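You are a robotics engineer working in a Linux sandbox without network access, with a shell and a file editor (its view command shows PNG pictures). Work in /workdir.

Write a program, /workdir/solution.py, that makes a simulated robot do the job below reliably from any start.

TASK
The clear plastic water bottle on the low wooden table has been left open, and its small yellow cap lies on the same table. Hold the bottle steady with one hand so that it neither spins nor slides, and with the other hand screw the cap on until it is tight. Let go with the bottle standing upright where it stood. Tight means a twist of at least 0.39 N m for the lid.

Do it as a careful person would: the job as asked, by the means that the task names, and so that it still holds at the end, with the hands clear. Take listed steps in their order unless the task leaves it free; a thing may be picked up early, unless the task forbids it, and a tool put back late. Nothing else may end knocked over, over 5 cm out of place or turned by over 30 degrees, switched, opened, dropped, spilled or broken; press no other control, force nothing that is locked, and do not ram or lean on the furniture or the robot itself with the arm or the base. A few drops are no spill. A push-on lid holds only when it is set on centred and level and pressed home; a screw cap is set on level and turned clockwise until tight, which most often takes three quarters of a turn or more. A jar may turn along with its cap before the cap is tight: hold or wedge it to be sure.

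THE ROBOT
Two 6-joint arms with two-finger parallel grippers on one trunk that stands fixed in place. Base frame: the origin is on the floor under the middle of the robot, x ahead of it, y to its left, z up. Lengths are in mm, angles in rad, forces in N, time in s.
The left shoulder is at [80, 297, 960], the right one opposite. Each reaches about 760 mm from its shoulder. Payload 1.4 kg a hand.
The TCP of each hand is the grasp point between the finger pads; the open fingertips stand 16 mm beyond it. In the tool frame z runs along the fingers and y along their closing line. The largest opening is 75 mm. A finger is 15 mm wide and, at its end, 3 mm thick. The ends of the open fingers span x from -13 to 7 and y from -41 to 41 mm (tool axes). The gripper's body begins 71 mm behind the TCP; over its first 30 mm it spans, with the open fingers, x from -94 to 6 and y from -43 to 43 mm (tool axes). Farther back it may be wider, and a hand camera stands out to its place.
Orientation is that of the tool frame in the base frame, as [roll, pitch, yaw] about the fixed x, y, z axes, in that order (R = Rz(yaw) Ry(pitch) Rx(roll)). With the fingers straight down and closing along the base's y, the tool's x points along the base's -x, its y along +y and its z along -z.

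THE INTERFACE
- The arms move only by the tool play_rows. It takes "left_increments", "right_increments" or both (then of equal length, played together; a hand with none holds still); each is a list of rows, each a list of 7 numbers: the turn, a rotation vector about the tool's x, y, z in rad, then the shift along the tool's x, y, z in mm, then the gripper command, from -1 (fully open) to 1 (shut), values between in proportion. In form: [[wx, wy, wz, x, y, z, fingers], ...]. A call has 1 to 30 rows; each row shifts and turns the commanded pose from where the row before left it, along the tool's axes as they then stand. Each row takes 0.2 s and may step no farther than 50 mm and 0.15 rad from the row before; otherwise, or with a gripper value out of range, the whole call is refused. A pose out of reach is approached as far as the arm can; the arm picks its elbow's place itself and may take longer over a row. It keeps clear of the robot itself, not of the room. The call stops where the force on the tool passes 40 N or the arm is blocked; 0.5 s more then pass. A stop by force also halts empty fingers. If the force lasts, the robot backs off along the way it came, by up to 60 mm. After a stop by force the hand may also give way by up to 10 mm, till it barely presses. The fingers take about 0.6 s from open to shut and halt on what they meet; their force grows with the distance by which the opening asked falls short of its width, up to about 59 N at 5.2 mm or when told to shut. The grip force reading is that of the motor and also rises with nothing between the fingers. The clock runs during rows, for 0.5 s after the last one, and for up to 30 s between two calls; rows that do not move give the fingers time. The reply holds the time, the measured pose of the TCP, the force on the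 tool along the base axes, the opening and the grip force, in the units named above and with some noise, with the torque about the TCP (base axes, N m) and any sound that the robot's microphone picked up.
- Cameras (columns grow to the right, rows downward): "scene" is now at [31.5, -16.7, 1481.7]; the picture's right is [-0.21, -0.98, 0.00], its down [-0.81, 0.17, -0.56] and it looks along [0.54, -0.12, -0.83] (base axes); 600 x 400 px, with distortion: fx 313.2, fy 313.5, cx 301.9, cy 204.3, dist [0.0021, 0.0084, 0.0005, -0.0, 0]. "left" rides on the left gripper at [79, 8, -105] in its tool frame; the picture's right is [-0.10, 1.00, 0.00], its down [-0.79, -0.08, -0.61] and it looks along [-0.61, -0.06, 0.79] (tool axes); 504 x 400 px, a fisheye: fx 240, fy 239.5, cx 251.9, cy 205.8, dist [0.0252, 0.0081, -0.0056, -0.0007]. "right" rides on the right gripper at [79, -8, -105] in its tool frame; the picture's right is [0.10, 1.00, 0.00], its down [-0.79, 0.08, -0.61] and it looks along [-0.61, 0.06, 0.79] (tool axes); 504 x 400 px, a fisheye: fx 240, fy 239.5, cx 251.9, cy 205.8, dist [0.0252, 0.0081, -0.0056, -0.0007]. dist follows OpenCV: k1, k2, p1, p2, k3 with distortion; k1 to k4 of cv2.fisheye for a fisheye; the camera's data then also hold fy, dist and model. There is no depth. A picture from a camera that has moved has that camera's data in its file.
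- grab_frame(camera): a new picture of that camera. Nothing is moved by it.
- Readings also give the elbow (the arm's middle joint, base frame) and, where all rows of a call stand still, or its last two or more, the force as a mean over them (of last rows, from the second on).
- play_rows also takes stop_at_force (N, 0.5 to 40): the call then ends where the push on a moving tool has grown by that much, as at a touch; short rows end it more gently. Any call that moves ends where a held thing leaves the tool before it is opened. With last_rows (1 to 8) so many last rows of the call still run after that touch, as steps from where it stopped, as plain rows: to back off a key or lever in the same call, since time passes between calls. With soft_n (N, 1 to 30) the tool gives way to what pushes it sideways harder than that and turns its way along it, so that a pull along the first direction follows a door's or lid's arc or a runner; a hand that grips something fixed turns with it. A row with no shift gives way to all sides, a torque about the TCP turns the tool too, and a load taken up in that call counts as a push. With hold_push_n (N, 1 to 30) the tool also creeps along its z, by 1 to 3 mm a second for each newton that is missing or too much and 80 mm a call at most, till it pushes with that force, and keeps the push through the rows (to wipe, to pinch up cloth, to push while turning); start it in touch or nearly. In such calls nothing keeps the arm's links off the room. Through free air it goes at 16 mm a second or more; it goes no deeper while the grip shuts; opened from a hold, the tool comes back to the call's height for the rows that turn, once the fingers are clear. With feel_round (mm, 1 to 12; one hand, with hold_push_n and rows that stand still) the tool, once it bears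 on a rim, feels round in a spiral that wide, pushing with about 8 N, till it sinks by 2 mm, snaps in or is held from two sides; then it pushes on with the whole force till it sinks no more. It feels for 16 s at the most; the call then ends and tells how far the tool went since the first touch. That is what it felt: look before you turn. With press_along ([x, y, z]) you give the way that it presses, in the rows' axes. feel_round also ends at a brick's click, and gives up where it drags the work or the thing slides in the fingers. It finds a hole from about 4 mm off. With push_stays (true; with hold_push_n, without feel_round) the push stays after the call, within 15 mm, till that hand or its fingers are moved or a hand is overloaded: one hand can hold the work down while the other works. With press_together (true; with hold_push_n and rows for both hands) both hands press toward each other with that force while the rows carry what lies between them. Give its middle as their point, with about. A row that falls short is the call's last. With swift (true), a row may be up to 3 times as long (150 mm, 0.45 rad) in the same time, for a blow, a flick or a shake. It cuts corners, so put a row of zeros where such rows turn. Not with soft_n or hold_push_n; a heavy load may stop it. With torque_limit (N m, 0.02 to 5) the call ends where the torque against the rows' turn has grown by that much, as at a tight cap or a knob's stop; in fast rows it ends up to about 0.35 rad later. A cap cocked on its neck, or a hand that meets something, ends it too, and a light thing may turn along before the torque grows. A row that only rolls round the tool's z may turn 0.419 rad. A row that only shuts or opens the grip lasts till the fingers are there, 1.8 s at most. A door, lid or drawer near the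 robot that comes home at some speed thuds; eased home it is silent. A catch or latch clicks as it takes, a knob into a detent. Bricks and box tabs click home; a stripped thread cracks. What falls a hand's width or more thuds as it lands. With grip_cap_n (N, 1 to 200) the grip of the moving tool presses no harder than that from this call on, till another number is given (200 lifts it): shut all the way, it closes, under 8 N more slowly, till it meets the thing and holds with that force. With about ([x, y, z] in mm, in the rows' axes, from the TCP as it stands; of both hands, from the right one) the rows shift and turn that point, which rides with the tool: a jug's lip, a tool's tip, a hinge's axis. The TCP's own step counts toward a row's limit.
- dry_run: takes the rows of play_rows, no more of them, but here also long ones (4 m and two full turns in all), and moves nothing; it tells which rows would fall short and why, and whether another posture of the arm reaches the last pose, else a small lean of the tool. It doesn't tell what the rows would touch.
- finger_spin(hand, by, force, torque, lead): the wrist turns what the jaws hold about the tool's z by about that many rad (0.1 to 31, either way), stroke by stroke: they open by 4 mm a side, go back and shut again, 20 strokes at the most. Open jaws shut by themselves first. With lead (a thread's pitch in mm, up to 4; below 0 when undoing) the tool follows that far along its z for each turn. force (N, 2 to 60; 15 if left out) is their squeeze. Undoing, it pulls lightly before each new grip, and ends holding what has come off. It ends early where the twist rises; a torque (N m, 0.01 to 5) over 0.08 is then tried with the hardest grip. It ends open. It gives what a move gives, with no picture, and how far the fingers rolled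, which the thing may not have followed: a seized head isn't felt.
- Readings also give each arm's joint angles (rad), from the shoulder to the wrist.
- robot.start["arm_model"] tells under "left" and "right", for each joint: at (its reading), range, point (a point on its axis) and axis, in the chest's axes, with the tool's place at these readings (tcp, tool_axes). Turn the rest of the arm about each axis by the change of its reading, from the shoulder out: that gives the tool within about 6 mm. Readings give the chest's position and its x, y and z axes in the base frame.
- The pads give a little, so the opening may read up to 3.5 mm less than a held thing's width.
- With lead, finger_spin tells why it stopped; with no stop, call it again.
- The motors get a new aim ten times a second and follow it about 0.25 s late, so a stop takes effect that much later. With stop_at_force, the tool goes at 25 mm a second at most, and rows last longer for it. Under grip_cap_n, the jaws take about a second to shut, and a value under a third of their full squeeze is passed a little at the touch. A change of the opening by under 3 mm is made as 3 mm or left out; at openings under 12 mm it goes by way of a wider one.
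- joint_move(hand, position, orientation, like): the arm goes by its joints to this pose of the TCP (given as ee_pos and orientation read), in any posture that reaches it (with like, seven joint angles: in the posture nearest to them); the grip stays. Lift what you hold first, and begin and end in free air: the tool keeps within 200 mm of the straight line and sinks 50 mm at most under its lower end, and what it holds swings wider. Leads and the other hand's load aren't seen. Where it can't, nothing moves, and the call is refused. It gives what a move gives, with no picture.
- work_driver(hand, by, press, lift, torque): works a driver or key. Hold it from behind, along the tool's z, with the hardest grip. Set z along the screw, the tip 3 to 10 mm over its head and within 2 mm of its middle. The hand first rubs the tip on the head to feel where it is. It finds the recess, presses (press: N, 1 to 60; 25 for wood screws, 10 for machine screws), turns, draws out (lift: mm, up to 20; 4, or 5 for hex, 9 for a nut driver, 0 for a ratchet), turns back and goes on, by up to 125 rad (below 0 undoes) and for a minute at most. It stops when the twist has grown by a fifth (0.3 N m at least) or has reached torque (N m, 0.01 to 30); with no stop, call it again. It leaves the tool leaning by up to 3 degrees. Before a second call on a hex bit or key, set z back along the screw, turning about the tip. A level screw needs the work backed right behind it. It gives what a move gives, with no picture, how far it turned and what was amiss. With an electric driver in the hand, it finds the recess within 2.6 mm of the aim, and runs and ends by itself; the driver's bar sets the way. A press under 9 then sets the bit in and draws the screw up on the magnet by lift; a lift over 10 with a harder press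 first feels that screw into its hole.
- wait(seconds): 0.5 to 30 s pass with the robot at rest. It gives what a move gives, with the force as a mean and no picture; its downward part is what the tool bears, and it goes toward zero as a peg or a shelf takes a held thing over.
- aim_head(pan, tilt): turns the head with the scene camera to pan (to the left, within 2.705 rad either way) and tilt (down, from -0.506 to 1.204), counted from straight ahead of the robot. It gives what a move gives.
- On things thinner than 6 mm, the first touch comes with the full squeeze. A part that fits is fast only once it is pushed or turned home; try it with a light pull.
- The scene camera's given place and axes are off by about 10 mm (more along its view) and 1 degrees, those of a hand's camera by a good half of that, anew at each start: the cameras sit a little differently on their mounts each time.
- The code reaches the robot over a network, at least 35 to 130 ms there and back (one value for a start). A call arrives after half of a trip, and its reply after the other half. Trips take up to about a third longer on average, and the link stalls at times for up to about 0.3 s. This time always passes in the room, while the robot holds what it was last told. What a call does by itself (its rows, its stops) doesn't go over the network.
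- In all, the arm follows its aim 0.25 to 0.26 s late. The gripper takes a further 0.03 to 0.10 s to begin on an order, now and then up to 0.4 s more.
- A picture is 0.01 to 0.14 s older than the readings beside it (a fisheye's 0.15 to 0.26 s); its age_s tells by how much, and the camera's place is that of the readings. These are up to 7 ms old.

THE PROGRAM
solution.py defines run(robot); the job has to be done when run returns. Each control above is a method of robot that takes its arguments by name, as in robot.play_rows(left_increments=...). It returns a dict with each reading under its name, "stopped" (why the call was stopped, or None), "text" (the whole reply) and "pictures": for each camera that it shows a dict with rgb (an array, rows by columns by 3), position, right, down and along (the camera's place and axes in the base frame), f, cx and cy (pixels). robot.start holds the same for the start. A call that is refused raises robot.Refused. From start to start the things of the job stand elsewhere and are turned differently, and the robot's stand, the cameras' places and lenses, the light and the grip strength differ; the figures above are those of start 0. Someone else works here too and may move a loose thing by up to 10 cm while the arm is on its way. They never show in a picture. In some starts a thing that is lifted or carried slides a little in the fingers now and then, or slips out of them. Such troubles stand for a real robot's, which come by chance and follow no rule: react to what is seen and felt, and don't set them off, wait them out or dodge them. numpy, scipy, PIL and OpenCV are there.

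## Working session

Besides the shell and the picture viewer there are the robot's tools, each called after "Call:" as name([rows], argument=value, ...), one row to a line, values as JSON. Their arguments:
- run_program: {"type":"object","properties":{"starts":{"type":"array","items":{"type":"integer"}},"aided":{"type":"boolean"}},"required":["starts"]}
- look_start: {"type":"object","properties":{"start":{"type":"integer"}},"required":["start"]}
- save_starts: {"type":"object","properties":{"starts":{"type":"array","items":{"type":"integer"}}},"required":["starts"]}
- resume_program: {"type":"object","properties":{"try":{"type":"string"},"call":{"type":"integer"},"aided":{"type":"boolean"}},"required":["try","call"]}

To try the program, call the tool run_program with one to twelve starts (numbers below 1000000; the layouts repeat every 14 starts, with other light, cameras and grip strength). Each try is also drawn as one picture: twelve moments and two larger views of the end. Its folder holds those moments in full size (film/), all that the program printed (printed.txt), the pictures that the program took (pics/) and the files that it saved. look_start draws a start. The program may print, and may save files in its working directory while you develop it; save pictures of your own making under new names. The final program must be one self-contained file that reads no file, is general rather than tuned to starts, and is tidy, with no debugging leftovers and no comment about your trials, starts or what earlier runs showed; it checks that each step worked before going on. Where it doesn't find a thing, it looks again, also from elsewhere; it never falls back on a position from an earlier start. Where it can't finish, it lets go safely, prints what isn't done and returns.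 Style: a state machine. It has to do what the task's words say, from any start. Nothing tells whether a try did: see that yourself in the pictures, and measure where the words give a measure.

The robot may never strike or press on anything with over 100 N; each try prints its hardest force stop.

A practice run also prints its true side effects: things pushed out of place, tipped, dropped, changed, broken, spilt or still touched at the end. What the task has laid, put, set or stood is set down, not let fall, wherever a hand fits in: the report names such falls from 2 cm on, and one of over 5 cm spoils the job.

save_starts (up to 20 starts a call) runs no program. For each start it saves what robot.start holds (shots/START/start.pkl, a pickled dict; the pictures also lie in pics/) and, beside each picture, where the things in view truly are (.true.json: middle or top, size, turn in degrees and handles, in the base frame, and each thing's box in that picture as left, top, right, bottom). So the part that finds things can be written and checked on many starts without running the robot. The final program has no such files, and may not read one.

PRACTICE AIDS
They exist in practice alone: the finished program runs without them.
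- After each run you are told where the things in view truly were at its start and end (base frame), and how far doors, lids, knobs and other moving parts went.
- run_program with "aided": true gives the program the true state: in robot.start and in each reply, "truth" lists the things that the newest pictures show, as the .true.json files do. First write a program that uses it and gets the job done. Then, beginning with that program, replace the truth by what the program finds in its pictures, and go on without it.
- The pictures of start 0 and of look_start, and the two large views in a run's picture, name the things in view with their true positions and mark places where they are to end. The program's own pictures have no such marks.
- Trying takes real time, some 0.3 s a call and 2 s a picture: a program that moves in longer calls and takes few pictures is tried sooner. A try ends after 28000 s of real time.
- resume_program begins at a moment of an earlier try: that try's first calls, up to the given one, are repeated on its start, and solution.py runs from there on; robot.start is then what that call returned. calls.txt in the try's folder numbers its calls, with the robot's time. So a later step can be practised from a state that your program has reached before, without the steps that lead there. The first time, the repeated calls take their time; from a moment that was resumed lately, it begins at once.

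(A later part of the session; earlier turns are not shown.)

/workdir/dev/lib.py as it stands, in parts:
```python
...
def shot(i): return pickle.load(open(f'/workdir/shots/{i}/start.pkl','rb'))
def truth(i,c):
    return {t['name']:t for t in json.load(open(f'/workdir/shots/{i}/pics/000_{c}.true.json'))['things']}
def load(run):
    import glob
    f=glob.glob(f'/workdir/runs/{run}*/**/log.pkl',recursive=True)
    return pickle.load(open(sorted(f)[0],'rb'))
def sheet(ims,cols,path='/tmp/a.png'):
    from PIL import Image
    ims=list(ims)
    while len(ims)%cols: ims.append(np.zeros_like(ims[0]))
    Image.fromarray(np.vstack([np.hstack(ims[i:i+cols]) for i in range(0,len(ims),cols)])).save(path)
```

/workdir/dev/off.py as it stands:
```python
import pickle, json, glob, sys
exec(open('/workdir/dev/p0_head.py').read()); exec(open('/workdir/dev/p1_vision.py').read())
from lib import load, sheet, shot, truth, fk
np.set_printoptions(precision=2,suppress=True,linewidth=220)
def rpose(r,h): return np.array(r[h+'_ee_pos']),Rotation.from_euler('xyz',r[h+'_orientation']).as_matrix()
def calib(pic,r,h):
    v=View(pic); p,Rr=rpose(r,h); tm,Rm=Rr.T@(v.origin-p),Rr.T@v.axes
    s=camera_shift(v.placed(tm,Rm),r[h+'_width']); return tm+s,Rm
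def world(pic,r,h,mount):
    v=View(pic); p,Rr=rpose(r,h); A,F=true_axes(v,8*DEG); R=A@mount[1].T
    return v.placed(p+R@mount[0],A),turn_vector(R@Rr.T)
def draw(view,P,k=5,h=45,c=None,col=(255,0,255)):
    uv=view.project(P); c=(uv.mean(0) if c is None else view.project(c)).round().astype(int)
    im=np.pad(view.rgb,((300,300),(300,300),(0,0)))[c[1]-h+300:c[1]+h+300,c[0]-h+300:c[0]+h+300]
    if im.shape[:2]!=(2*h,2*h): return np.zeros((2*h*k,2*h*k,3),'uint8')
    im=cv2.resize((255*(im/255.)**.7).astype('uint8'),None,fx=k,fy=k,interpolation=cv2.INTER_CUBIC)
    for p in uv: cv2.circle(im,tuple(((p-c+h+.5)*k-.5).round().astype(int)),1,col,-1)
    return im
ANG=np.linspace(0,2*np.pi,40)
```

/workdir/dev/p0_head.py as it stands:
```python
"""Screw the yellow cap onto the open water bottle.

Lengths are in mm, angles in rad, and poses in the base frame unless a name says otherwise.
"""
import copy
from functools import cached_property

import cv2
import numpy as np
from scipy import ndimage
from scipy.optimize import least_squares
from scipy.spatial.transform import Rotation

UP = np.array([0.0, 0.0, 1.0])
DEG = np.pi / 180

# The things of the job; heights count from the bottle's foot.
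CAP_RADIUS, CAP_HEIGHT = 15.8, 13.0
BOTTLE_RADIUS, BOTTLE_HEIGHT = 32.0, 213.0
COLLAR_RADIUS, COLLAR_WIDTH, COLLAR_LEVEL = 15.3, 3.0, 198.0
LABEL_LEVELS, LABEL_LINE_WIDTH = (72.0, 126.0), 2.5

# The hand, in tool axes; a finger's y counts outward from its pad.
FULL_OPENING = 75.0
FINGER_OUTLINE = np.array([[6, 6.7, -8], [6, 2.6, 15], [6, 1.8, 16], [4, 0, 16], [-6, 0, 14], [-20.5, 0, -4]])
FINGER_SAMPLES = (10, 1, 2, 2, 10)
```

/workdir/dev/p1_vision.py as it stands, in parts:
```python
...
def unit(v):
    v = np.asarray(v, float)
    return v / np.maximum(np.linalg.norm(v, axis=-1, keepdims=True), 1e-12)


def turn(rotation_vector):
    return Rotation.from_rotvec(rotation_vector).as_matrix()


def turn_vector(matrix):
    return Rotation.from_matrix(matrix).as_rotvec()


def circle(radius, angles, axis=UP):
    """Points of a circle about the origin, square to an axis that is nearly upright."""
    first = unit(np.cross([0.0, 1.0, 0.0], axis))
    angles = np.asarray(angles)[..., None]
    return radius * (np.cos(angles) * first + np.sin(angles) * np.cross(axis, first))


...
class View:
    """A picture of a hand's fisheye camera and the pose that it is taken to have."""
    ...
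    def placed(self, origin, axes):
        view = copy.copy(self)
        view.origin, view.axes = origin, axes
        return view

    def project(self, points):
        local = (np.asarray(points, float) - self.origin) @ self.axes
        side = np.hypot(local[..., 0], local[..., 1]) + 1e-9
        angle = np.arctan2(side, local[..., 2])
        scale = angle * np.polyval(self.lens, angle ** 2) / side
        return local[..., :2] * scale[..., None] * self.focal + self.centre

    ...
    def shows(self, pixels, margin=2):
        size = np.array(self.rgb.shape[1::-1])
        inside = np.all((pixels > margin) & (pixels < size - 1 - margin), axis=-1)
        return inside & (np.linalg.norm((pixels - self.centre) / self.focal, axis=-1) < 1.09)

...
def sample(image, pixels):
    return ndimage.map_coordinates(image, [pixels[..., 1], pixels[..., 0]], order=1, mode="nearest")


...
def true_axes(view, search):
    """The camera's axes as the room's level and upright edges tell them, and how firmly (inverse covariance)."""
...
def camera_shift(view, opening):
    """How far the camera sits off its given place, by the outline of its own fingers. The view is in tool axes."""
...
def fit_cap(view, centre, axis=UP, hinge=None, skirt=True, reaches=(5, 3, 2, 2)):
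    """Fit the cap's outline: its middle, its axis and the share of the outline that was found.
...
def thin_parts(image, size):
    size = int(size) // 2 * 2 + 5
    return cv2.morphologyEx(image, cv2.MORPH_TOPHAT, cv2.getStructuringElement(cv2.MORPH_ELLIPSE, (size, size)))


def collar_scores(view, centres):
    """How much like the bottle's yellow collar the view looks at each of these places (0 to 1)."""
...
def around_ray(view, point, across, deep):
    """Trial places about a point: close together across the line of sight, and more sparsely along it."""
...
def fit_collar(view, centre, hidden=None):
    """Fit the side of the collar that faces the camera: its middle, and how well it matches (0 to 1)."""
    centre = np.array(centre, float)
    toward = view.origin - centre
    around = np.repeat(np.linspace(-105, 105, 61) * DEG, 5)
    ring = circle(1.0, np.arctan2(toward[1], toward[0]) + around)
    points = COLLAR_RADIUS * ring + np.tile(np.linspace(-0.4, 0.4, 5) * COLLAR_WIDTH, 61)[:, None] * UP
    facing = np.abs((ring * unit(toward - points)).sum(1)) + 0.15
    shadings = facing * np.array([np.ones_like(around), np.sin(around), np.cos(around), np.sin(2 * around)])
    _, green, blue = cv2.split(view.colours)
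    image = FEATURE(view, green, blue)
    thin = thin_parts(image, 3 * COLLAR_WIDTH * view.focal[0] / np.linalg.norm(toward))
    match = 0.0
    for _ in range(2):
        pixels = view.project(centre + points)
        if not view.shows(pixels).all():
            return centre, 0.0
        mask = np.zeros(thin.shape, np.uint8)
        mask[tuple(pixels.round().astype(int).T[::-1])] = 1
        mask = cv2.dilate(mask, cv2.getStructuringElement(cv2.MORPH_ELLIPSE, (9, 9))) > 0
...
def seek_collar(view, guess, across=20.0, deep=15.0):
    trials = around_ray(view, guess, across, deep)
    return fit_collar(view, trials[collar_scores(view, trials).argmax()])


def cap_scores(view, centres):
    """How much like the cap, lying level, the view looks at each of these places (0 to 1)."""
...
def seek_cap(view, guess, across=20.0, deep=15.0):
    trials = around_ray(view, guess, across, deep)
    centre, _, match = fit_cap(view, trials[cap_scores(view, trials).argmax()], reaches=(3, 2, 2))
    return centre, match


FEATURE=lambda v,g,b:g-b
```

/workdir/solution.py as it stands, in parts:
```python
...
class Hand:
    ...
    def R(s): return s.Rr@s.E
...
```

View /tmp/a.png

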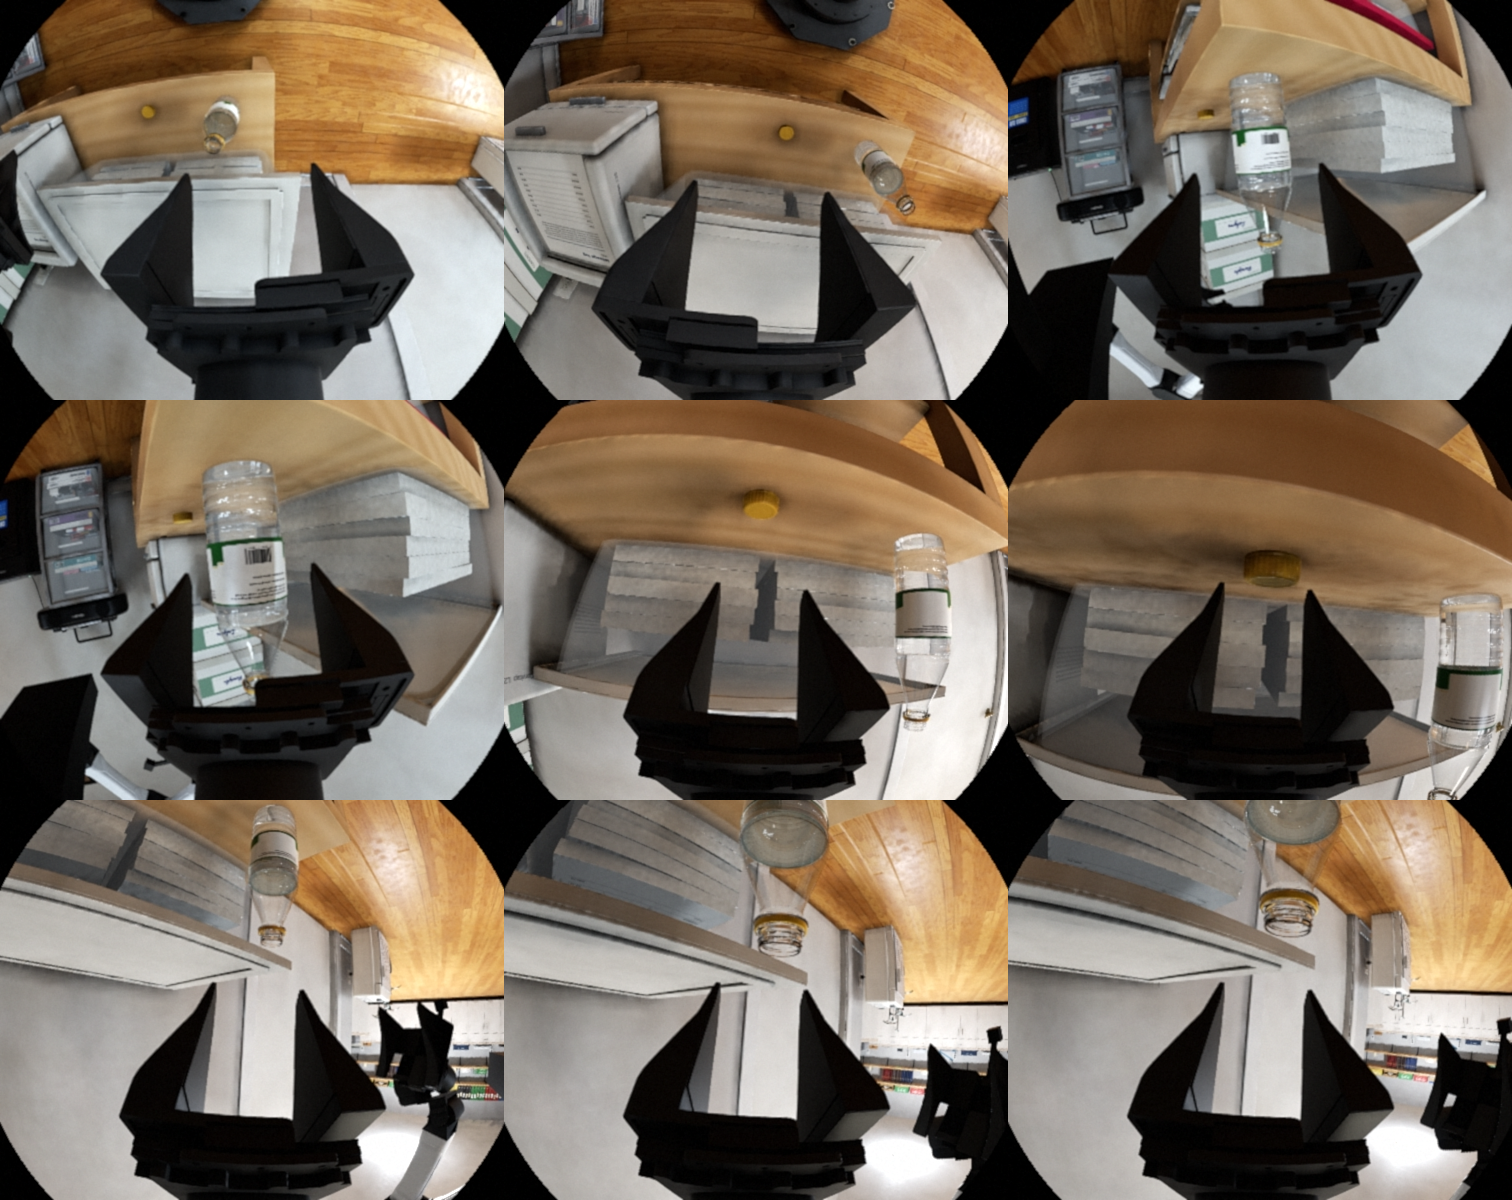

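```bash
cd /workdir/dev; python3 - <<'E'
s=open('p1_vision.py').read()
s=s.replace("    image = FEATURE(view, green, blue)\n    thin = thin_parts(image, ","    thin = thin_parts(green - blue, ")
s=s.replace("\n\nFEATURE=lambda v,g,b:g-b","")
s=s.rstrip()+'''


def on_table_side(points):
    """Whether places lie in front of the robot, where its hands can work."""
    x, y, z = np.moveaxis(points, -1, 0)
    return (x > 200) & (x < 720) & (np.abs(y) < 450) & (z > 250) & (z < 900)


def find_cap(view, level=None):
    """Search the whole picture for the cap; level is the height of its middle, where that is known."""
    blobs = cv2.GaussianBlur(thin_parts(view.yellow * ~view.on_hand, 70), (0, 0), 3)
    rows, columns = np.nonzero((blobs == ndimage.maximum_filter(blobs, 15)) & (blobs > 0.1))
    order = np.argsort(-blobs[rows, columns])[:25]
    best, best_score = None, 0.0
    for ray in view.rays(np.c_[columns, rows][order]):
        places = view.origin + ray * np.geomspace(110, 900, 24)[:, None]
        places = places[on_table_side(places) & (True if level is None else np.abs(places[:, 2] - level) < 45)]
        if len(places):
            guess = places[cap_scores(view, places).argmax()]
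            trials = around_ray(view, guess, 9.0, 0.1 * np.linalg.norm(guess - view.origin))
            scores = cap_scores(view, trials)
            if scores.max() > best_score:
                best, best_score = trials[scores.argmax()], scores.max()
    if best is None:
        return None, 0.0
    centre, _, match = fit_cap(view, best, reaches=(3, 2, 2))
    return centre, match, best_score


def label_scores(view, collars):
    """How well the label's green lines show under each of these places of the collar (0 to 1)."""
    toward = view.origin - collars
    ring = circle(BOTTLE_RADIUS, np.arctan2(toward[:, 1], toward[:, 0])[:, None] + np.linspace(-60, 60, 7) * DEG)
    green = np.tanh(cv2.dilate(np.clip(view.green, 0, None), np.ones((7, 7))) / 0.08) * ~view.on_hand
    pixels = view.project(np.concatenate([collars[:, None] + ring + (level - COLLAR_LEVEL) * UP
                                          for level in LABEL_LEVELS], 1))
    return (sample(green, pixels) * view.shows(pixels)).mean(1)


def find_collar(view, level):
    """Search the whole picture for the bottle's collar, which lies at about this height."""
    rows, columns = np.mgrid[0:view.rgb.shape[0]:1.5, 0:view.rgb.shape[1]:1.5]
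    rays = view.rays(np.stack([columns, rows], -1).reshape(-1, 2))
    return rays
'''
open('p1_vision.py','w').write(s)
E
cat > e7.py <<'E'
from off import *
import time
for i in range(20):
    s=shot(i); T={}
    for c in ('scene','left','right'):
        T.update(truth(i,c))
    for h in ('left','right'):
        pic=s['pictures'][h]; m=calib(pic,s,h); v,e=world(pic,s,h,m)
        t0=time.time(); r=find_cap(v)
        print(i,h,r[0]-np.array(T['lid']['centre']) if r[0] is not None else None,np.round(r[1:],2),round(time.time()-t0,2))
E
python3 e7.py
```

```text
0 left [ 10.24 -17.98 -31.28] [1.   0.84] 0.32
0 right [-2.27  5.53  4.47] [1.   0.82] 0.27
1 left [ 3.98 -3.21 -3.1 ] [0.96 0.85] 0.35
1 right [-0.16 -3.47  8.93] [0.85 0.8 ] 0.32
2 left [-0.68 -2.47  1.17] [1.   0.83] 0.25
2 right [ -0.09   5.66 -11.87] [1.   0.75] 0.26
3 left [ 2.18 -2.41  2.02] [1.   0.83] 0.31
3 right [-2.86 -7.21 15.35] [0.9 0.8] 0.29
4 left [-1.3   3.94  5.35] [0.98 0.84] 0.3
4 right [ 10.1    9.26 -25.77] [0.94 0.82] 0.34
5 left [-6.89  5.88 19.32] [0.92 0.83] 0.3
5 right [-4.13  1.76  8.66] [0.78 0.8 ] 0.26
6 left [-4.3   2.88 16.28] [0.96 0.83] 0.25
6 right [  7.02   3.27 -15.05] [0.91 0.79] 0.28
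7 left [-5.85  7.99 25.62] [0.9  0.78] 0.26
7 right [-1.91 -0.04  7.44] [0.84 0.76] 0.26
8 left [-3.62 13.27 24.61] [1.   0.82] 0.31
8 right [-8.32 -1.7  23.93] [0.8 0.8] 0.33
9 left [-3.14 -1.68  7.53] [1.   0.85] 0.28
9 right [-9.77  8.84 29.48] [0.95 0.82] 0.26
10 left [-4.33 10.61 21.4 ] [1.   0.82] 0.38
10 right [ 13.56   9.6  -28.98] [0.92 0.8 ] 0.27
11 left [ 24.93 -40.03 -74.28] [0.89 0.83] 0.37
11 right [ 17.08   3.69 -35.34] [0.82 0.78] 0.36
12 left [ 2.26 -4.33 -2.26] [0.99 0.84] 0.36
12 right [-8.98  4.9  24.78] [0.99 0.8 ] 0.42
13 left [ 0.6   5.83 15.41] [0.99 0.82] 0.27
13 right [-3.02  4.    8.11] [0.8 0.8] 0.33
14 left [ 3.58 -3.9  -1.24] [0.96 0.86] 0.35
14 right [ 1.28  5.18 -0.67] [0.95 0.79] 0.43
15 left [ 1.15 -2.99 -5.  ] [0.95 0.8 ] 0.38
15 right [  8.62  -2.44 -12.36] [0.85 0.8 ] 0.33
16 left [-2.45  8.79 22.36] [1.   0.82] 0.38
16 right [-10.7    1.06  42.28] [0.89 0.79] 0.32
17 left [-7.33  4.87 17.7 ] [0.94 0.79] 0.37
17 right [-12.27  -6.83  34.55] [0.98 0.78] 0.29Traceback (most recent call last):
  File "/workdir/dev/e7.py", line 10, in <module>
    print(i,h,r[0]-np.array(T['lid']['centre']) if r[0] is not None else None,np.round(r[1:],2),round(time.time()-t0,2))
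                            ~^^^^^^^
KeyError: 'lid'
```

```bash
cd /workdir/dev; python3 - <<'E'
s=open('p1_vision.py').read()
i=s.index('def find_collar(view, level)')
s=s[:i]+'''def find_collar(view, level):
    """Search the whole picture for the bottle's collar, which lies at about this height."""
    rows, columns = np.mgrid[0:view.rgb.shape[0]:2, 0:view.rgb.shape[1]:2]
    rays = view.rays(np.stack([columns, rows], -1))
    places = view.origin + rays * ((level - view.origin[2]) / np.minimum(rays[..., 2:], -0.05))
    usable = on_table_side(places) & (rays[..., 2] < -0.05)
    scores = np.zeros(usable.shape)
    if usable.any():
        scores[usable] = collar_scores(view, places[usable])
    peaks = (scores == ndimage.maximum_filter(scores, 9)) & (scores > 0.05)
    out = []
    for guess in places[peaks][np.argsort(-scores[peaks])[:6]]:
        centre, match = seek_collar(view, guess, 6.0, 0.15 * np.linalg.norm(guess - view.origin))
        out.append((centre, match, collar_scores(view, centre[None])[0], label_scores(view, around_ray(view, centre, 1, 30)).max()))
    return out
'''
open('p1_vision.py','w').write(s)
E
cat > e7.py <<'E'
from off import *
import time
from multiprocessing import Pool
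def one(i):
    s=shot(i); T={}; o=''
    for c in ('scene','left','right'):
        T.update(truth(i%14,c))
    N=np.array(T['water bottle']['centre']); N[2]=648
    for h in ('left','right'):
        pic=s['pictures'][h]; m=calib(pic,s,h); v,e=world(pic,s,h,m)
        t0=time.time(); r=find_collar(v,648+10*(-1)**i)
        o+=f'{i} {h[0]} {time.time()-t0:.1f} '
        for c,*q in r:
            ang=np.degrees(np.linalg.norm(unit(c-v.origin)-unit(N-v.origin)))
            o+=('*'+str((c-N).round()) if ang<4 else '')+'(%.2f %.2f %.2f) '%tuple(q)
        o+='\n'
    return o
print(''.join(Pool(4).map(one,range(20))))
E
nproc; OMP_NUM_THREADS=1 python3 e7.py
```

```text
2
0 l 0.9 *[-4.  4. 12.](0.94 0.41 0.42) (0.17 -0.06 0.00) (0.00 0.03 0.00) (0.71 -0.03 0.00) (0.00 0.01 0.00) (0.85 0.12 0.00) 
0 r 1.7 *[ 3.  6. -1.](0.50 0.25 0.00) (0.32 -0.03 0.00) *[ 17.  21. -11.](0.64 0.04 0.02) (0.73 0.22 0.00) (0.21 0.06 0.00) (0.08 0.14 0.00) 
1 l 0.9 *[-2.  1.  6.](0.96 0.53 0.03) (0.59 0.03 0.00) (0.32 0.08 0.00) (0.00 0.19 0.04) (0.46 0.03 0.07) (0.29 0.10 0.08) 
1 r 0.7 *[-36. -43.  64.](0.56 0.23 0.18) (0.30 0.18 0.00) (0.56 -0.08 0.00) (0.24 -0.01 0.00) (0.21 0.14 0.00) (0.40 -0.01 0.00) 
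2 l 0.9 *[-2. -1.  6.](0.97 0.47 0.24) (0.00 0.19 0.00) *[ 46. -44. -51.](0.79 0.13 0.00) (0.30 0.10 0.00) (0.64 0.17 0.00) (0.39 -0.06 0.00) 
2 r 0.5 *[-5.  0.  9.](0.79 0.30 0.00) (0.33 -0.03 0.00) (0.45 0.09 0.00) (0.73 0.04 0.00) (0.28 0.01 0.00) (0.15 0.01 0.00) 
3 l 0.5 *[ 0. -3.  3.](0.94 0.28 0.11) (0.13 0.07 0.00) (0.78 0.03 0.00) (0.46 -0.07 0.00) (0.19 -0.02 0.00) (0.18 -0.07 0.00) 
3 r 0.7 (0.24 -0.02 0.00) (0.00 0.26 0.00) (0.90 0.17 0.00) (0.00 0.20 0.00) (0.55 -0.04 0.00) (0.28 -0.08 0.00) 
4 l 1.3 (0.79 -0.07 0.00) (0.21 -0.06 0.00) (0.43 0.13 0.00) (0.37 0.17 0.00) *[ 4. -1. -5.](0.66 0.04 0.10) (0.27 0.00 0.00) 
4 r 1.1 *[-12. -15.  23.](0.77 0.27 0.34) (0.83 0.33 0.00) (0.59 0.08 0.00) (0.20 0.11 0.00) (0.22 0.16 0.00) (0.33 0.15 0.00) 
5 l 1.0 (0.68 0.35 0.00) *[-3.  1.  8.](0.96 0.09 0.38) (0.55 -0.04 0.00) (0.30 -0.09 0.00) (0.48 -0.04 0.00) (0.31 0.19 0.01) 
5 r 1.4 *[  9.  26. -24.](0.67 0.15 0.29) (0.21 0.30 0.00) (0.22 0.22 0.00) (0.67 0.03 0.00) (0.27 0.00 0.00) (0.46 0.00 0.00) 
6 l 0.9 (0.13 -0.05 0.00) (0.53 0.14 0.00) (0.48 0.07 0.00) (0.09 0.08 0.00) (0.19 -0.00 0.00) (0.41 -0.06 0.00) 
6 r 1.5 (0.40 0.22 0.00) *[ 49.  48. -60.](0.88 0.18 0.00) (0.90 0.21 0.00) (0.56 -0.03 0.00) (0.35 -0.04 0.00) (0.51 -0.06 0.00) 
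7 l 1.1 *[ 18. -18. -37.](0.81 0.16 0.00) (0.32 0.06 0.00) (0.10 0.15 0.00) (0.47 -0.00 0.00) (0.32 -0.06 0.00) (0.65 -0.04 0.00) 
7 r 1.3 *[ 2.  2. -1.](0.85 0.16 0.00) (0.34 0.01 0.00) (0.31 -0.03 0.00) (0.08 0.09 0.00) (0.05 0.02 0.00) (0.55 -0.01 0.00) 
8 l 0.9 *[ 17.  -6. -26.](0.94 0.19 0.36) (0.13 -0.05 0.00) (0.35 -0.02 0.00) (0.47 -0.03 0.00) (0.16 -0.01 0.00) (0.54 -0.01 0.00) 
8 r 1.5 *[-0.  0.  3.](0.37 0.13 0.04) (0.60 0.01 0.00) (0.85 0.20 0.00) (0.26 0.06 0.00) (0.00 0.05 0.00) (0.20 0.02 0.00) 
9 l 1.6 *[-12.  -1.  21.](0.90 0.10 0.18) (0.09 0.14 0.00) (0.53 -0.16 0.00) (0.28 -0.10 0.00) (0.52 -0.08 0.00) (0.21 0.02 0.00) 
9 r 1.6 *[ 11.  26. -22.](0.92 0.17 0.00) (0.44 -0.08 0.00) (0.54 -0.00 0.00) (0.19 -0.06 0.00) (0.54 -0.05 0.00) (0.64 0.01 0.00) 
10 l 0.8 (0.17 -0.03 0.00) (0.21 0.03 0.00) (0.10 0.10 0.00) (0.40 -0.05 0.00) (0.22 0.14 0.00) (0.37 -0.05 0.00) 
10 r 2.0 *[ 2.  5. -1.](0.92 0.42 0.00) (0.23 -0.02 0.00) (0.12 -0.03 0.00) (0.05 0.15 0.00) (0.39 0.03 0.00) (0.85 0.05 0.00) 
11 l 1.4 (0.63 0.30 0.00) (0.42 0.02 0.00) *[ 16. -18. -33.](0.93 -0.04 0.26) (0.20 0.05 0.00) (0.35 0.01 0.00) (0.26 -0.04 0.00) 
11 r 1.0 (0.14 0.23 0.00) (0.44 0.16 0.00) (0.43 0.15 0.00) (0.22 0.12 0.00) (0.28 -0.05 0.00) (0.32 0.09 0.00) 
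12 l 0.7 *[ 5. -6. -9.](0.96 0.52 0.54) (0.87 0.34 0.00) (0.42 0.01 0.00) (0.12 0.05 0.00) (0.00 0.18 0.00) *[ 48. -56. -58.](0.62 0.17 0.03) 
12 r 1.7 *[ 32.  41. -53.](0.45 0.07 0.13) (0.46 -0.04 0.00) (0.13 0.22 0.00) (0.56 0.02 0.02) (0.20 0.05 0.00) (0.15 -0.03 0.00) 
13 l 0.4 *[-5.  3. 21.](0.96 0.34 0.19) (0.36 0.04 0.00) (0.59 -0.00 0.01) (0.43 0.11 0.00) (0.44 0.02 0.00) (0.29 0.02 0.00) 
13 r 1.1 *[ 21.  43. -40.](0.22 0.20 0.00) (0.35 -0.01 0.00) (0.18 0.08 0.00) (0.69 0.07 0.00) (0.14 0.01 0.00) (0.92 0.17 0.00) 
14 l 0.8 (0.81 0.39 0.00) (0.31 0.19 0.00) (0.31 0.10 0.00) (0.10 0.02 0.00) (0.00 0.20 0.00) (0.19 -0.08 0.00) 
14 r 0.5 (0.33 0.16 0.00) *[ 17.  33. -36.](0.09 0.21 0.00) (0.31 -0.04 0.00) (0.10 -0.02 0.00) (0.19 0.17 0.00) (0.16 -0.04 0.00) 
15 l 0.4 *[ 1. -1. -2.](0.97 0.41 0.00) (0.79 0.04 0.00) (0.00 0.11 0.00) (0.00 0.16 0.01) (0.27 0.11 0.00) (0.14 0.00 0.01) 
15 r 1.2 (0.45 -0.02 0.00) (0.08 0.21 0.00) (0.18 0.10 0.00) (0.50 0.02 0.00) (0.80 0.02 0.00) (0.43 0.19 0.00) 
16 l 1.0 *[-5.  4. 16.](0.92 0.47 0.39) (0.12 0.06 0.03) (0.19 0.09 0.00) (0.59 0.00 0.02) (0.51 0.16 0.23) (0.66 0.03 0.00) 
16 r 0.5 *[  4.  14. -14.](0.79 0.39 0.00) (0.36 0.07 0.00) (0.00 0.18 0.00) (0.23 0.12 0.00) (0.30 0.11 0.00) (0.23 0.18 0.00) 
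17 l 0.5 *[ 18.  -6. -24.](0.76 0.34 0.00) (0.43 0.04 0.00) (0.49 -0.02 0.00) (0.20 0.16 0.00) (0.61 -0.06 0.00) (0.21 0.15 0.00) 
17 r 0.6 *[10. -3. -4.](0.86 0.31 0.00) (0.24 -0.05 0.00) (0.14 0.15 0.00) (0.45 0.05 0.00) (0.48 -0.06 0.00) (0.08 0.17 0.00) 
18 l 0.9 *[  8.  -4. -12.](0.87 0.25 0.00) (0.20 0.11 0.00) (0.12 -0.07 0.00) (0.22 0.16 0.00) (0.86 0.05 0.00) (0.36 -0.07 0.00) 
18 r 0.4 *[ 3.  9. -3.](0.75 0.37 0.04) (0.05 0.10 0.00) (0.43 0.17 0.00) (0.09 0.11 0.00) (0.26 -0.07 0.00) (0.12 -0.07 0.00) 
19 l 0.5 *[ 21. -13. -40.](0.93 0.32 0.30) (0.74 0.35 0.00) (0.40 0.07 0.00) (0.29 -0.15 0.00) (0.24 0.22 0.00) (0.22 0.17 0.00) 
19 r 0.6 *[  3.  13. -12.](0.89 0.06 0.00) (0.10 0.03 0.00) (0.56 0.00 0.00) (0.05 0.06 0.00) (0.05 -0.03 0.00) (0.62 -0.07 0.00) 
```

```bash
cd /workdir/dev; cat > p2_hand.py <<'E'


# ---------------------------------------------------------------- hands

def heading(azimuth):
    return np.array([np.cos(azimuth), np.sin(azimuth), 0.0])


def pointing(azimuth, tilt):
    """Tool axes with the closing line level and the fingers raised by tilt from straight down, toward azimuth."""
    return turn(azimuth * UP) @ turn([0.0, -tilt, 0.0]) @ np.diag([-1.0, 1.0, -1.0])


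class Link:
    """The robot and its newest readings."""

    def __init__(self, robot):
        self.robot, self.readings = robot, robot.start

    def call(self, control, **arguments):
        self.readings = getattr(self.robot, control)(**arguments)
        return self.readings


class Hand:
    """One arm with its gripper and camera. It learns from each picture how far its readings lean."""

    # Unknown turns: of each joint, of the tool on the wrist, and the play, which is new after each move.
    LEAN_SPREAD = np.array([0.5, 0.7, 0.1, 0.7, 3, 3, 3] + [0.4] * 3 + [0.35] * 3) * DEG

    def __init__(self, link, side):
        self.link, self.side = link, side
        self.joints = link.robot.start["arm_model"][side]
        self.opening = FULL_OPENING
        self.leans, self.doubt = np.zeros(13), np.diag(self.LEAN_SPREAD ** 2)
        view = View(link.robot.start["pictures"][side])
        self.given_place = self.read_axes.T @ (view.origin - self.position)
        self.camera_axes = self.read_axes.T @ view.axes
        self.shifts = []

    def reading(self, name):
        return np.array(self.link.readings[f"{self.side}_{name}"], float)

    @property
    def position(self):
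        return self.reading("ee_pos")

    @property
    def read_axes(self):
        return Rotation.from_euler("xyz", self.reading("orientation")).as_matrix()

    @property
    def lean_axes(self):
        rotation, axes = np.eye(3), []
        for at, axis, angle in zip(self.joints["at"], self.joints["axis"], self.reading("joint angles")):
            axes.append(rotation @ axis)
            rotation = rotation @ turn(np.multiply(axis, angle - at))
        return np.c_[np.transpose(axes), self.read_axes, np.eye(3)]

    @property
    def axes(self):
        return turn(self.lean_axes @ self.leans) @ self.read_axes

    def to_base(self, point):
        return self.position + self.axes @ point

    def to_tool(self, point):
        return (point - self.position) @ self.axes

    def look(self):
        """A picture taken at rest, placed where the camera truly is."""
        self.link.call("wait", seconds=0.5)
        view = View(self.link.robot.grab_frame(camera=self.side)["pictures"][self.side])
        if len(self.shifts) < 3 and self.opening > FULL_OPENING - 1:
            shift = camera_shift(view.placed(self.given_place, self.camera_axes), float(self.reading("width")))
            self.shifts += [] if shift is None else [shift]
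        self.learn_lean(view)
        place = self.given_place + (np.median(self.shifts, axis=0) if self.shifts else 0)
        return view.placed(self.to_base(place), self.axes @ self.camera_axes)

    def learn_lean(self, view):
        self.leans[10:], self.doubt[10:], self.doubt[:, 10:] = 0, 0, 0
        self.doubt[10:, 10:] = np.diag(self.LEAN_SPREAD[10:] ** 2)
        model, expected = self.lean_axes, self.axes @ self.camera_axes
        spread = model @ self.doubt @ model.T
        search = np.clip(np.ceil(3 * np.sqrt(spread.diagonal().max()) / DEG), 2, 10) * DEG
        seen, firmness = true_axes(view.placed(view.origin, expected), search)
        surprise = turn_vector(seen @ expected.T)
        weight = np.linalg.inv(spread + 2 * np.linalg.inv(firmness + np.eye(3)) + (0.15 * DEG) ** 2 * np.eye(3))
        if surprise @ weight @ surprise < 30:
            gain = self.doubt @ model.T @ weight
            self.leans, self.doubt = self.leans + gain @ surprise, self.doubt - gain @ model @ self.doubt

    def play(self, rows, **options):
        """Play rows (turn and shift) with the present opening; returns why they were stopped, or None."""
        fingers = 1 - 2 * self.opening / FULL_OPENING
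        rows = [[*map(float, row), fingers] for row in rows]
        for first in range(0, len(rows), 30):
            reply = self.link.call("play_rows", **{f"{self.side}_increments": rows[first:first + 30]}, **options)
            if reply["stopped"]:
                return reply["stopped"]
        return None

    def rows(self, shift, twist=np.zeros(3), stride=30.0, swing=0.1):
        """The rows of a straight move and an even turn, both given in base axes."""
        count = int(np.ceil(max(np.linalg.norm(shift) / stride, np.linalg.norm(twist) / swing, 1e-6)))
        return [np.r_[twist @ self.read_axes, shift @ turn(twist * i / count) @ self.read_axes] / count
                for i in range(count)]

    def gaps(self, position, axes):
        return position - self.position, turn_vector(axes @ self.axes.T)

    def move(self, position, axes, stride=30.0, **options):
        return self.play(self.rows(*self.gaps(position, axes), stride), **options)

    def settle(self, position, axes, within=0.6, level=0.4 * DEG, tries=8):
        """Move on until the readings agree with the goal; joints that stick are coaxed with longer steps."""
        gain, before = np.ones(6), None
        for _ in range(tries):
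            gap = np.concatenate(self.gaps(position, axes))
            if np.linalg.norm(gap[:3]) < within and np.linalg.norm(gap[3:]) < level:
                return True
            if before is not None:
                gain = np.where(gap * before > 0.6 * before ** 2, np.minimum(gain + 0.6, 2.2), 1.0)
            before = gap
            if self.play(self.rows(gain[:3] * gap[:3], gain[3:] * gap[3:], stride=10.0)):
                return False
        return False

    def grip(self, opening, force=200.0):
        self.opening = opening
        self.play(np.zeros((4, 6)), grip_cap_n=force)
        return float(self.reading("width"))


class Spot:
    """Where a thing is, as one hand has seen it. A picture tells its bearing far better than its range."""

    def __init__(self, position, spread):
        self.position, self.doubt, self.seen_from = np.array(position, float), spread ** 2 * np.eye(3), None

    def update(self, view, position, range_error=0.025):
        distance, ray = np.linalg.norm(position - view.origin), unit(position - view.origin)
        travel = 0.0 if self.seen_from is None else np.linalg.norm(view.origin - self.seen_from)
        doubt = self.doubt + (0.5 + 0.015 * travel) ** 2 * np.eye(3)
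        along = distance * range_error * max(1.0, distance / 170)
        noise = (0.004 * distance) ** 2 * np.eye(3) + along ** 2 * np.outer(ray, ray)
        surprise, weight = position - self.position, np.linalg.inv(doubt + noise)
        if surprise @ weight @ surprise > 40:
            self.position, self.doubt = position, noise
        else:
            gain = doubt @ weight
            self.position, self.doubt = self.position + gain @ surprise, doubt - gain @ doubt
        self.seen_from = view.origin
E
cat > dbg.py <<'E'


# ---- development only
import pickle
np.set_printoptions(precision=2,suppress=True,linewidth=200)
LOG=[]; TAG=['']
_look=Hand.look
def look(self):
    v=_look(self)
    r=self.link.readings
    LOG.append(dict(tag=TAG[0],hand=self.side,view={k:getattr(v,k) for k in('rgb','origin','axes','focal','centre','lens')},p=self.position,R=self.axes,opening=self.opening,
       r={k:x for k,x in r.items() if k not in('pictures','text','arm_model')}))
    return v
Hand.look=look
def show(h,t):
    r=h.link.readings
    print(t,h.side[0],r['time_s'],h.position,'F',r[h.side+'_force'],'T',r[h.side+'_wrist_torque'],'w',r[h.side+'_width'],r[h.side+'_grip_force'],r.get('stopped') or '')
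def true_(robot):
    r=robot.grab_frame(camera='scene')
    return {t['name']:t for t in r.get('truth') or []}
def tell(robot,t):
    T=true_(robot)
    print('  TRUE',t,[{k:v for k,v in T[n].items() if k not in('size','name')} for n in ('lid','water bottle') if n in T])
E
cat > x3.py <<'E'
def run(robot):
    try: go(robot)
    finally: pickle.dump(LOG,open('log.pkl','wb'))
def go(robot):
    link=Link(robot); L=Hand(link,'left'); R=Hand(link,'right')
    T={t['name']:np.array(t['centre']) for t in robot.start['truth'] if 'centre' in t}
    N=np.r_[T['water bottle'][:2],648]
    TAG[0]='start'; vl=L.look(); vr=R.look()
    c,m,_=find_cap(vr); cap=Spot(c,100); cap.update(vr,c); c2,m,_=find_cap(vl); cap.update(vl,c2); print('cap',c,c2,cap.position)
    TAG[0]='lookout'; L.move(cap.position+[-150,330,300],pointing(-55*DEG,55*DEG)); v=L.look()
    az=-68*DEG; O=pointing(az,65*DEG); h=heading(az)
    neck=Spot(N,20); TAG[0]='bottle'
    for d,z in ((150,90),(150,0),(120,-100)):
        L.move(neck.position-h*d+z*UP,O); v=L.look(); c,m=seek_collar(v,neck.position); neck.update(v,c); print('collar',c,m,neck.position)
    G=neck.position-h*5-UP*(COLLAR_LEVEL-70)
    L.move(G-h*60,O); L.settle(G-h*55,O,1.0); show(L,'pre'); TAG[0]='pre'; L.look()
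    L.move(G,O,stride=10); n0=link.readings['time_s']; print(L.settle(G,O,1.0),G,link.readings['time_s']-n0); show(L,'at'); TAG[0]='at'; L.look()
    L.grip(0,35); show(L,'held'); TAG[0]='held'; L.look(); tell(robot,'held')
    az=10*DEG; O=pointing(az,45*DEG); h=heading(az); TAG[0]='cap'
    R.opening=48
    for d,z in ((100,200),(50,110),(0,90),(0,45)):
        R.move(cap.position-h*d+z*UP,O); v=R.look(); c,m=seek_cap(v,cap.position); cap.update(v,c); print('cap',c,m,cap.position)
    corner=np.array([6,0,16.])
    def goal(up): return cap.position+UP*(up-CAP_HEIGHT/2)-O@corner
    R.settle(goal(16),O); show(R,'over'); v=R.look(); c,m=seek_cap(v,cap.position,6,8); cap.update(v,c); print('cap',c,m,cap.position)
    n0=link.readings['time_s']; print(R.settle(goal(2),O),goal(2),link.readings['time_s']-n0); show(R,'down')
    v=R.look(); c,_,m=fit_cap(v,cap.position); print('cap',c,m,'tool',R.to_tool(c),R.to_tool(cap.position))
    held=R.to_tool(cap.position); held[1]=0
    R.grip(0,40); show(R,'grip'); TAG[0]='gripped'; v=R.look(); c,_,m=fit_cap(v,R.to_base(held)); print('held',held,R.to_tool(c),m); tell(robot,'gripped')
    R.move(R.position+UP*40,O); show(R,'up'); TAG[0]='lifted'; v=R.look(); c,_,m=fit_cap(v,R.to_base(held)); print('held',held,R.to_tool(c),m); tell(robot,'lifted')
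    R.move(np.r_[R.position[:2]-h[:2]*30,neck.position[2]+90],O)
    az=45*DEG; O=pointing(az,45*DEG); h=heading(az); TAG[0]='neck'
    nk=Spot(neck.position,20)
    for z in (110,70,40):
        R.move(nk.position+UP*z-O@held,O); v=R.look(); c,m=seek_collar(v,nk.position); nk.update(v,c); print('collar',c,m,nk.position)
        c,_,m=fit_cap(v,R.to_base(held)); print('   held',R.to_tool(c),m)
    for z in (27,27):
        print(R.settle(nk.position+UP*z-O@held,O)); show(R,'hover'); v=R.look(); c,m=fit_collar(v,nk.position); nk.update(v,c); print('collar',c,m,nk.position)
        c,_,m=fit_cap(v,R.to_base(held)); print('   held',R.to_tool(c),m)
    tell(robot,'hover')
    down=(-UP@R.read_axes).tolist()
    for i in range(3):
        R.play(R.rows(-UP*8,stride=2)); show(R,'lower'); TAG[0]='lower'; v=R.look(); print('   over collar',R.to_base(held)-nk.position); tell(robot,'lower')
    for k in range(1):
        for i in range(3):
            print(R.play([np.r_[np.array(down)*5*DEG,0,0,0]]*2,about=held.tolist(),torque_limit=0.6)); show(R,'turn')
        TAG[0]='turned'; R.look(); tell(robot,'turned')
    R.grip(48); TAG[0]='open'; R.look(); tell(robot,'open')
E
cat > mk.sh <<'E'
#!/bin/bash
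cd /workdir/dev; cat p0_head.py p1_vision.py p2_hand.py "$@" > ../solution.py; python3 -m py_compile ../solution.py
E
chmod +x mk.sh; ./mk.sh dbg.py x3.py
```

```text
(no output)
```

Call:
run_program(starts=[13], aided=true)

```text
start 13: the program ran to its end; ended at 105 s after 127 calls; force stops 0; side effects: water bottle is still touched; picture: runs/005_start13/film.png
truly, at the start (base frame, mm): water bottle middle [450.0, 70.0, 556.0], turned 69.0 degrees; lid middle [440.0, -120.0, 456.0], turned 180.0 degrees; storage bin lid middle [722.0, -85.0, 645.0], turned 180.0 degrees; printer front door middle [411.0, -555.0, 598.0], turned to -0.0 degrees (shut 0.0, open 88.0)
truly, at the end (base frame, mm): water bottle middle [449.0, 70.0, 557.0], turned 68.0 degrees; lid middle [449.0, 71.0, 663.0], turned -174.0 degrees; paper bundle middle [720.0, 36.0, 525.0], turned -90.0 degrees; paper bundle middle [721.0, 38.0, 546.0], turned -90.0 degrees; paper bundle middle [722.0, 39.0, 485.0], turned -90.0 degrees; paper bundle middle [725.0, 39.0, 506.0], turned -90.0 degrees; paper bundle middle [724.0, 38.0, 566.0], turned -88.0 degrees; paper bundle middle [723.0, 37.0, 463.0], turned -89.0 degrees; storage bin middle [722.0, -85.0, 550.0], turned 180.0 degrees; storage bin lid middle [722.0, -85.0, 645.0], turned 180.0 degrees; paper bundle middle [720.0, -206.0, 515.0], turned -91.0 degrees; paper bundle middle [723.0, -205.0, 540.0], turned -89.0 degrees; paper bundle middle [725.0, -205.0, 490.0], turned -89.0 degrees; paper bundle middle [722.0, -204.0, 465.0], turned -89.0 degrees; paper bundle middle [723.0, -207.0, 564.0], turned -88.0 degrees
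truly, parts that move: printer front door turns from 0 (shut) to 88 (open) degrees: -0 at the start, -0 to -0 on the way, -0 at the end
61.53] 0.6942749008278702 [443.62  71.73 661.1 ]
   held [-1.63  0.79 18.08] 0.8625
collar [447.22  78.38 653.74] 0.8976285716230105 [445.51  75.91 656.14]
   held [-2.63  1.04 19.12] 0.8125
collar [446.42  77.93 654.25] 0.9321066972817331 [445.82  77.04 654.9 ]
   held [-0.72  1.04 16.64] 0.7375
False
hover r 81.6 [438.7  70.8 691.8] F [-1.4, -1.2, 0.3] T [0.05, 0.01, -0.03] w 30.6 32.8 
collar [447.65  79.16 654.05] 0.9112901033711884 [446.32  77.63 654.73]
   held [-21.77  -0.28  52.15] 0.7
True
hover r 88.4 [440.6  71.8 692.8] F [-1.8, -0.7, 1.2] T [0.0, -0.04, -0.04] w 30.6 33.2 
collar [448.01  77.89 653.63] 0.9202472551273985 [447.01  77.4  654.25]
   held [-19.07  -0.07  48.37] 0.7375
  TRUE hover [{'centre': [446.0, 69.0, 678.0], 'yaw': -145.0, 'tilt': 0, 'foot_top_z': [671.0, 685.0]}, {'centre': [449.0, 70.0, 556.0], 'yaw': 69.0, 'tilt': 0, 'foot_top_z': [450.0, 663.0]}]
lower r 91.1 [438.4  70.3 684.6] F [-3.5, -2.1, 2.3] T [-0.02, 0.04, -0.03] w 30.6 32.2 
   over collar [-2.4  -0.83 19.15]
  TRUE lower [{'centre': [445.0, 67.0, 670.0], 'yaw': -145.0, 'tilt': 1, 'foot_top_z': [663.0, 676.0]}, {'centre': [449.0, 70.0, 556.0], 'yaw': 69.0, 'tilt': 0, 'foot_top_z': [450.0, 663.0]}]
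lower r 93.8 [442.3  74.1 683.9] F [-4.2, -4.6, 5.7] T [-0.11, 0.13, 0.01] w 30.6 32.8 
   over collar [ 1.06  2.42 18.4 ]
  TRUE lower [{'centre': [448.0, 71.0, 670.0], 'yaw': -145.0, 'tilt': 0, 'foot_top_z': [663.0, 676.0]}, {'centre': [449.0, 70.0, 557.0], 'yaw': 69.0, 'tilt': 0, 'foot_top_z': [450.0, 663.0]}]
lower r 96.5 [443.2  73.8 677.3] F [-5.2, -4.1, 9.0] T [-0.23, 0.17, 0.02] w 30.6 32.6 
   over collar [ 1.99  2.18 11.8 ]
  TRUE lower [{'centre': [449.0, 71.0, 663.0], 'yaw': -144.0, 'tilt': 0, 'foot_top_z': [656.0, 670.0]}, {'centre': [450.0, 70.0, 557.0], 'yaw': 69.0, 'tilt': 0, 'foot_top_z': [450.0, 663.0]}]
None
turn r 98.8 [442.4  75.2 677.1] F [-1.7, -2.7, 6.1] T [-0.31, 0.14, 0.12] w 30.6 33.0 
None
turn r 99.8 [442.1  76.2 676.1] F [-4.1, -4.1, 6.7] T [-0.11, 0.16, 0.11] w 30.6 32.5 
None
turn r 100.8 [441.3  77.2 675.3] F [-4.3, -5.8, 8.3] T [0.01, 0.23, 0.14] w 30.6 32.8 
  TRUE turned [{'centre': [449.0, 71.0, 663.0], 'yaw': -174.0, 'tilt': 0, 'foot_top_z': [656.0, 669.0]}, {'centre': [449.0, 70.0, 557.0], 'yaw': 68.0, 'tilt': 0, 'foot_top_z': [450.0, 663.0]}]
  TRUE open [{'centre': [449.0, 71.0, 663.0], 'yaw': -174.0, 'tilt': 0, 'foot_top_z': [656.0, 669.0]}, {'centre': [449.0, 70.0, 557.0], 'yaw': 68.0, 'tilt': 0, 'foot_top_z': [450.0, 663.0]}]
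```

```bash
cd /workdir/dev; head -30 ../runs/005_start13/printed.txt; cat > /tmp/v.py <<'E'
import sys; sys.path.insert(0,'/workdir/dev')
from lib import *
L=load(sys.argv[1])
print([ (i,l['tag']) for i,l in enumerate(L)])
idx=eval(sys.argv[2])
if len(sys.argv)>3:
    sheet([cv2.resize((255*(L[i]['view']['rgb'][95:245,165:345]/255.)**.7).astype('uint8'),None,fx=2.8,fy=2.8,interpolation=cv2.INTER_CUBIC) for i in idx],3)
else: sheet([L[i]['view']['rgb'] for i in idx],3)
E
python3 /tmp/v.py 005_start13 "[2,5,6,8,14,15,16,19,21]"
```

```text
cap [ 437.65 -114.56  465.59] [ 442.65 -117.45  464.4 ] [ 440.81 -115.32  468.38]
collar [463.81  47.98 636.25] 0.9870750536127563 [460.31  56.96 638.95]
collar [464.61  35.81 644.9 ] 0.9877879729998493 [457.14  58.61 642.14]
collar [458.77  50.52 649.01] 0.9623346975186365 [455.6   60.13 643.59]
pre l 18.9 [433.4 116.1 515. ] F [-0.4, 1.0, 3.2] T [-0.02, 0.03, -0.07] w 75.1 0.0 
False [453.73  64.77 515.59] 6.300000000000001
at l 28.2 [453.   63.8 516.7] F [2.0, -1.0, -1.9] T [0.01, 0.08, 0.0] w 75.1 0.0 
held l 31.6 [454.   64.5 516.7] F [1.3, -1.3, -0.8] T [-0.05, -0.08, -0.01] w 61.9 33.0 
  TRUE held [{'centre': [440.0, -120.0, 456.0], 'yaw': 180.0, 'tilt': 0, 'foot_top_z': [450.0, 463.0]}, {'centre': [449.0, 70.0, 557.0], 'yaw': 69.0, 'tilt': 0, 'foot_top_z': [450.0, 663.0]}]
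cap [ 445.01 -112.37  451.26] 0.8125 [ 438.82 -113.9   458.02]
cap [ 445.78 -114.93  453.38] 0.9125 [ 442.37 -115.39  455.72]
cap [ 442.42 -117.13  456.1 ] 0.8625 [ 442.62 -116.83  455.87]
cap [ 443.43 -116.35  456.47] 0.925 [ 442.64 -116.6   456.71]
over r 50.2 [ 435.3 -118.1  482.8] F [-0.8, -0.9, -1.0] T [0.05, -0.04, 0.03] w 47.9 0.1 
cap [ 442.34 -114.96  458.44] 0.9875 [ 441.89 -115.54  458.18]
False [ 434.93 -116.76  469.24] 6.899999999999999
down r 58.1 [ 434.1 -116.2  469.7] F [1.7, 0.9, -1.4] T [-0.12, -0.03, -0.07] w 47.9 0.2 
cap [ 441.16 -115.15  458.44] 0.8125 tool [ 2.73 -0.47 13.06] [ 2.46 -0.99 13.69]
grip r 61.3 [ 433.3 -117.5  469.6] F [1.0, -0.3, 0.1] T [-0.1, -0.06, -0.08] w 30.6 32.9 
held [ 2.46  0.   13.69] [5.46 0.21 7.26] 0.85
  TRUE gripped [{'centre': [440.0, -122.0, 457.0], 'yaw': -180.0, 'tilt': 0, 'foot_top_z': [450.0, 463.0]}, {'centre': [449.0, 70.0, 557.0], 'yaw': 69.0, 'tilt': 0, 'foot_top_z': [450.0, 663.0]}]
up r 63.6 [ 419.9 -122.6  497.2] F [-0.2, 0.0, -4.0] T [-0.04, -0.07, 0.01] w 30.6 33.1 
held [ 2.46  0.   13.69] [-21.37  -0.76  50.89] 0.55
  TRUE lifted [{'centre': [425.0, -127.0, 484.0], 'yaw': -179.0, 'tilt': 3, 'foot_top_z': [476.0, 491.0]}, {'centre': [449.0, 70.0, 557.0], 'yaw': 69.0, 'tilt': 0, 'foot_top_z': [450.0, 663.0]}]
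collar [443.35  71.37 661.53] 0.6942749008278702 [443.62  71.73 661.1 ]
   held [-1.63  0.79 18.08] 0.8625
collar [447.22  78.38 653.74] 0.8976285716230105 [445.51  75.91 656.14]
   held [-2.63  1.04 19.12] 0.8125
collar [446.42  77.93 654.25] 0.9321066972817331 [445.82  77.04 654.9 ]
   held [-0.72  1.04 16.64] 0.7375
[(0, 'start'), (1, 'start'), (2, 'lookout'), (3, 'bottle'), (4, 'bottle'), (5, 'bottle'), (6, 'pre'), (7, 'at'), (8, 'held'), (9, 'cap'), (10, 'cap'), (11, 'cap'), (12, 'cap'), (13, 'cap'), (14, 'cap'), (15, 'gripped'), (16, 'lifted'), (17, 'neck'), (18, 'neck'), (19, 'neck'), (20, 'neck'), (21, 'neck'), (22, 'lower'), (23, 'lower'), (24, 'lower'), (25, 'turned'), (26, 'open')]
```

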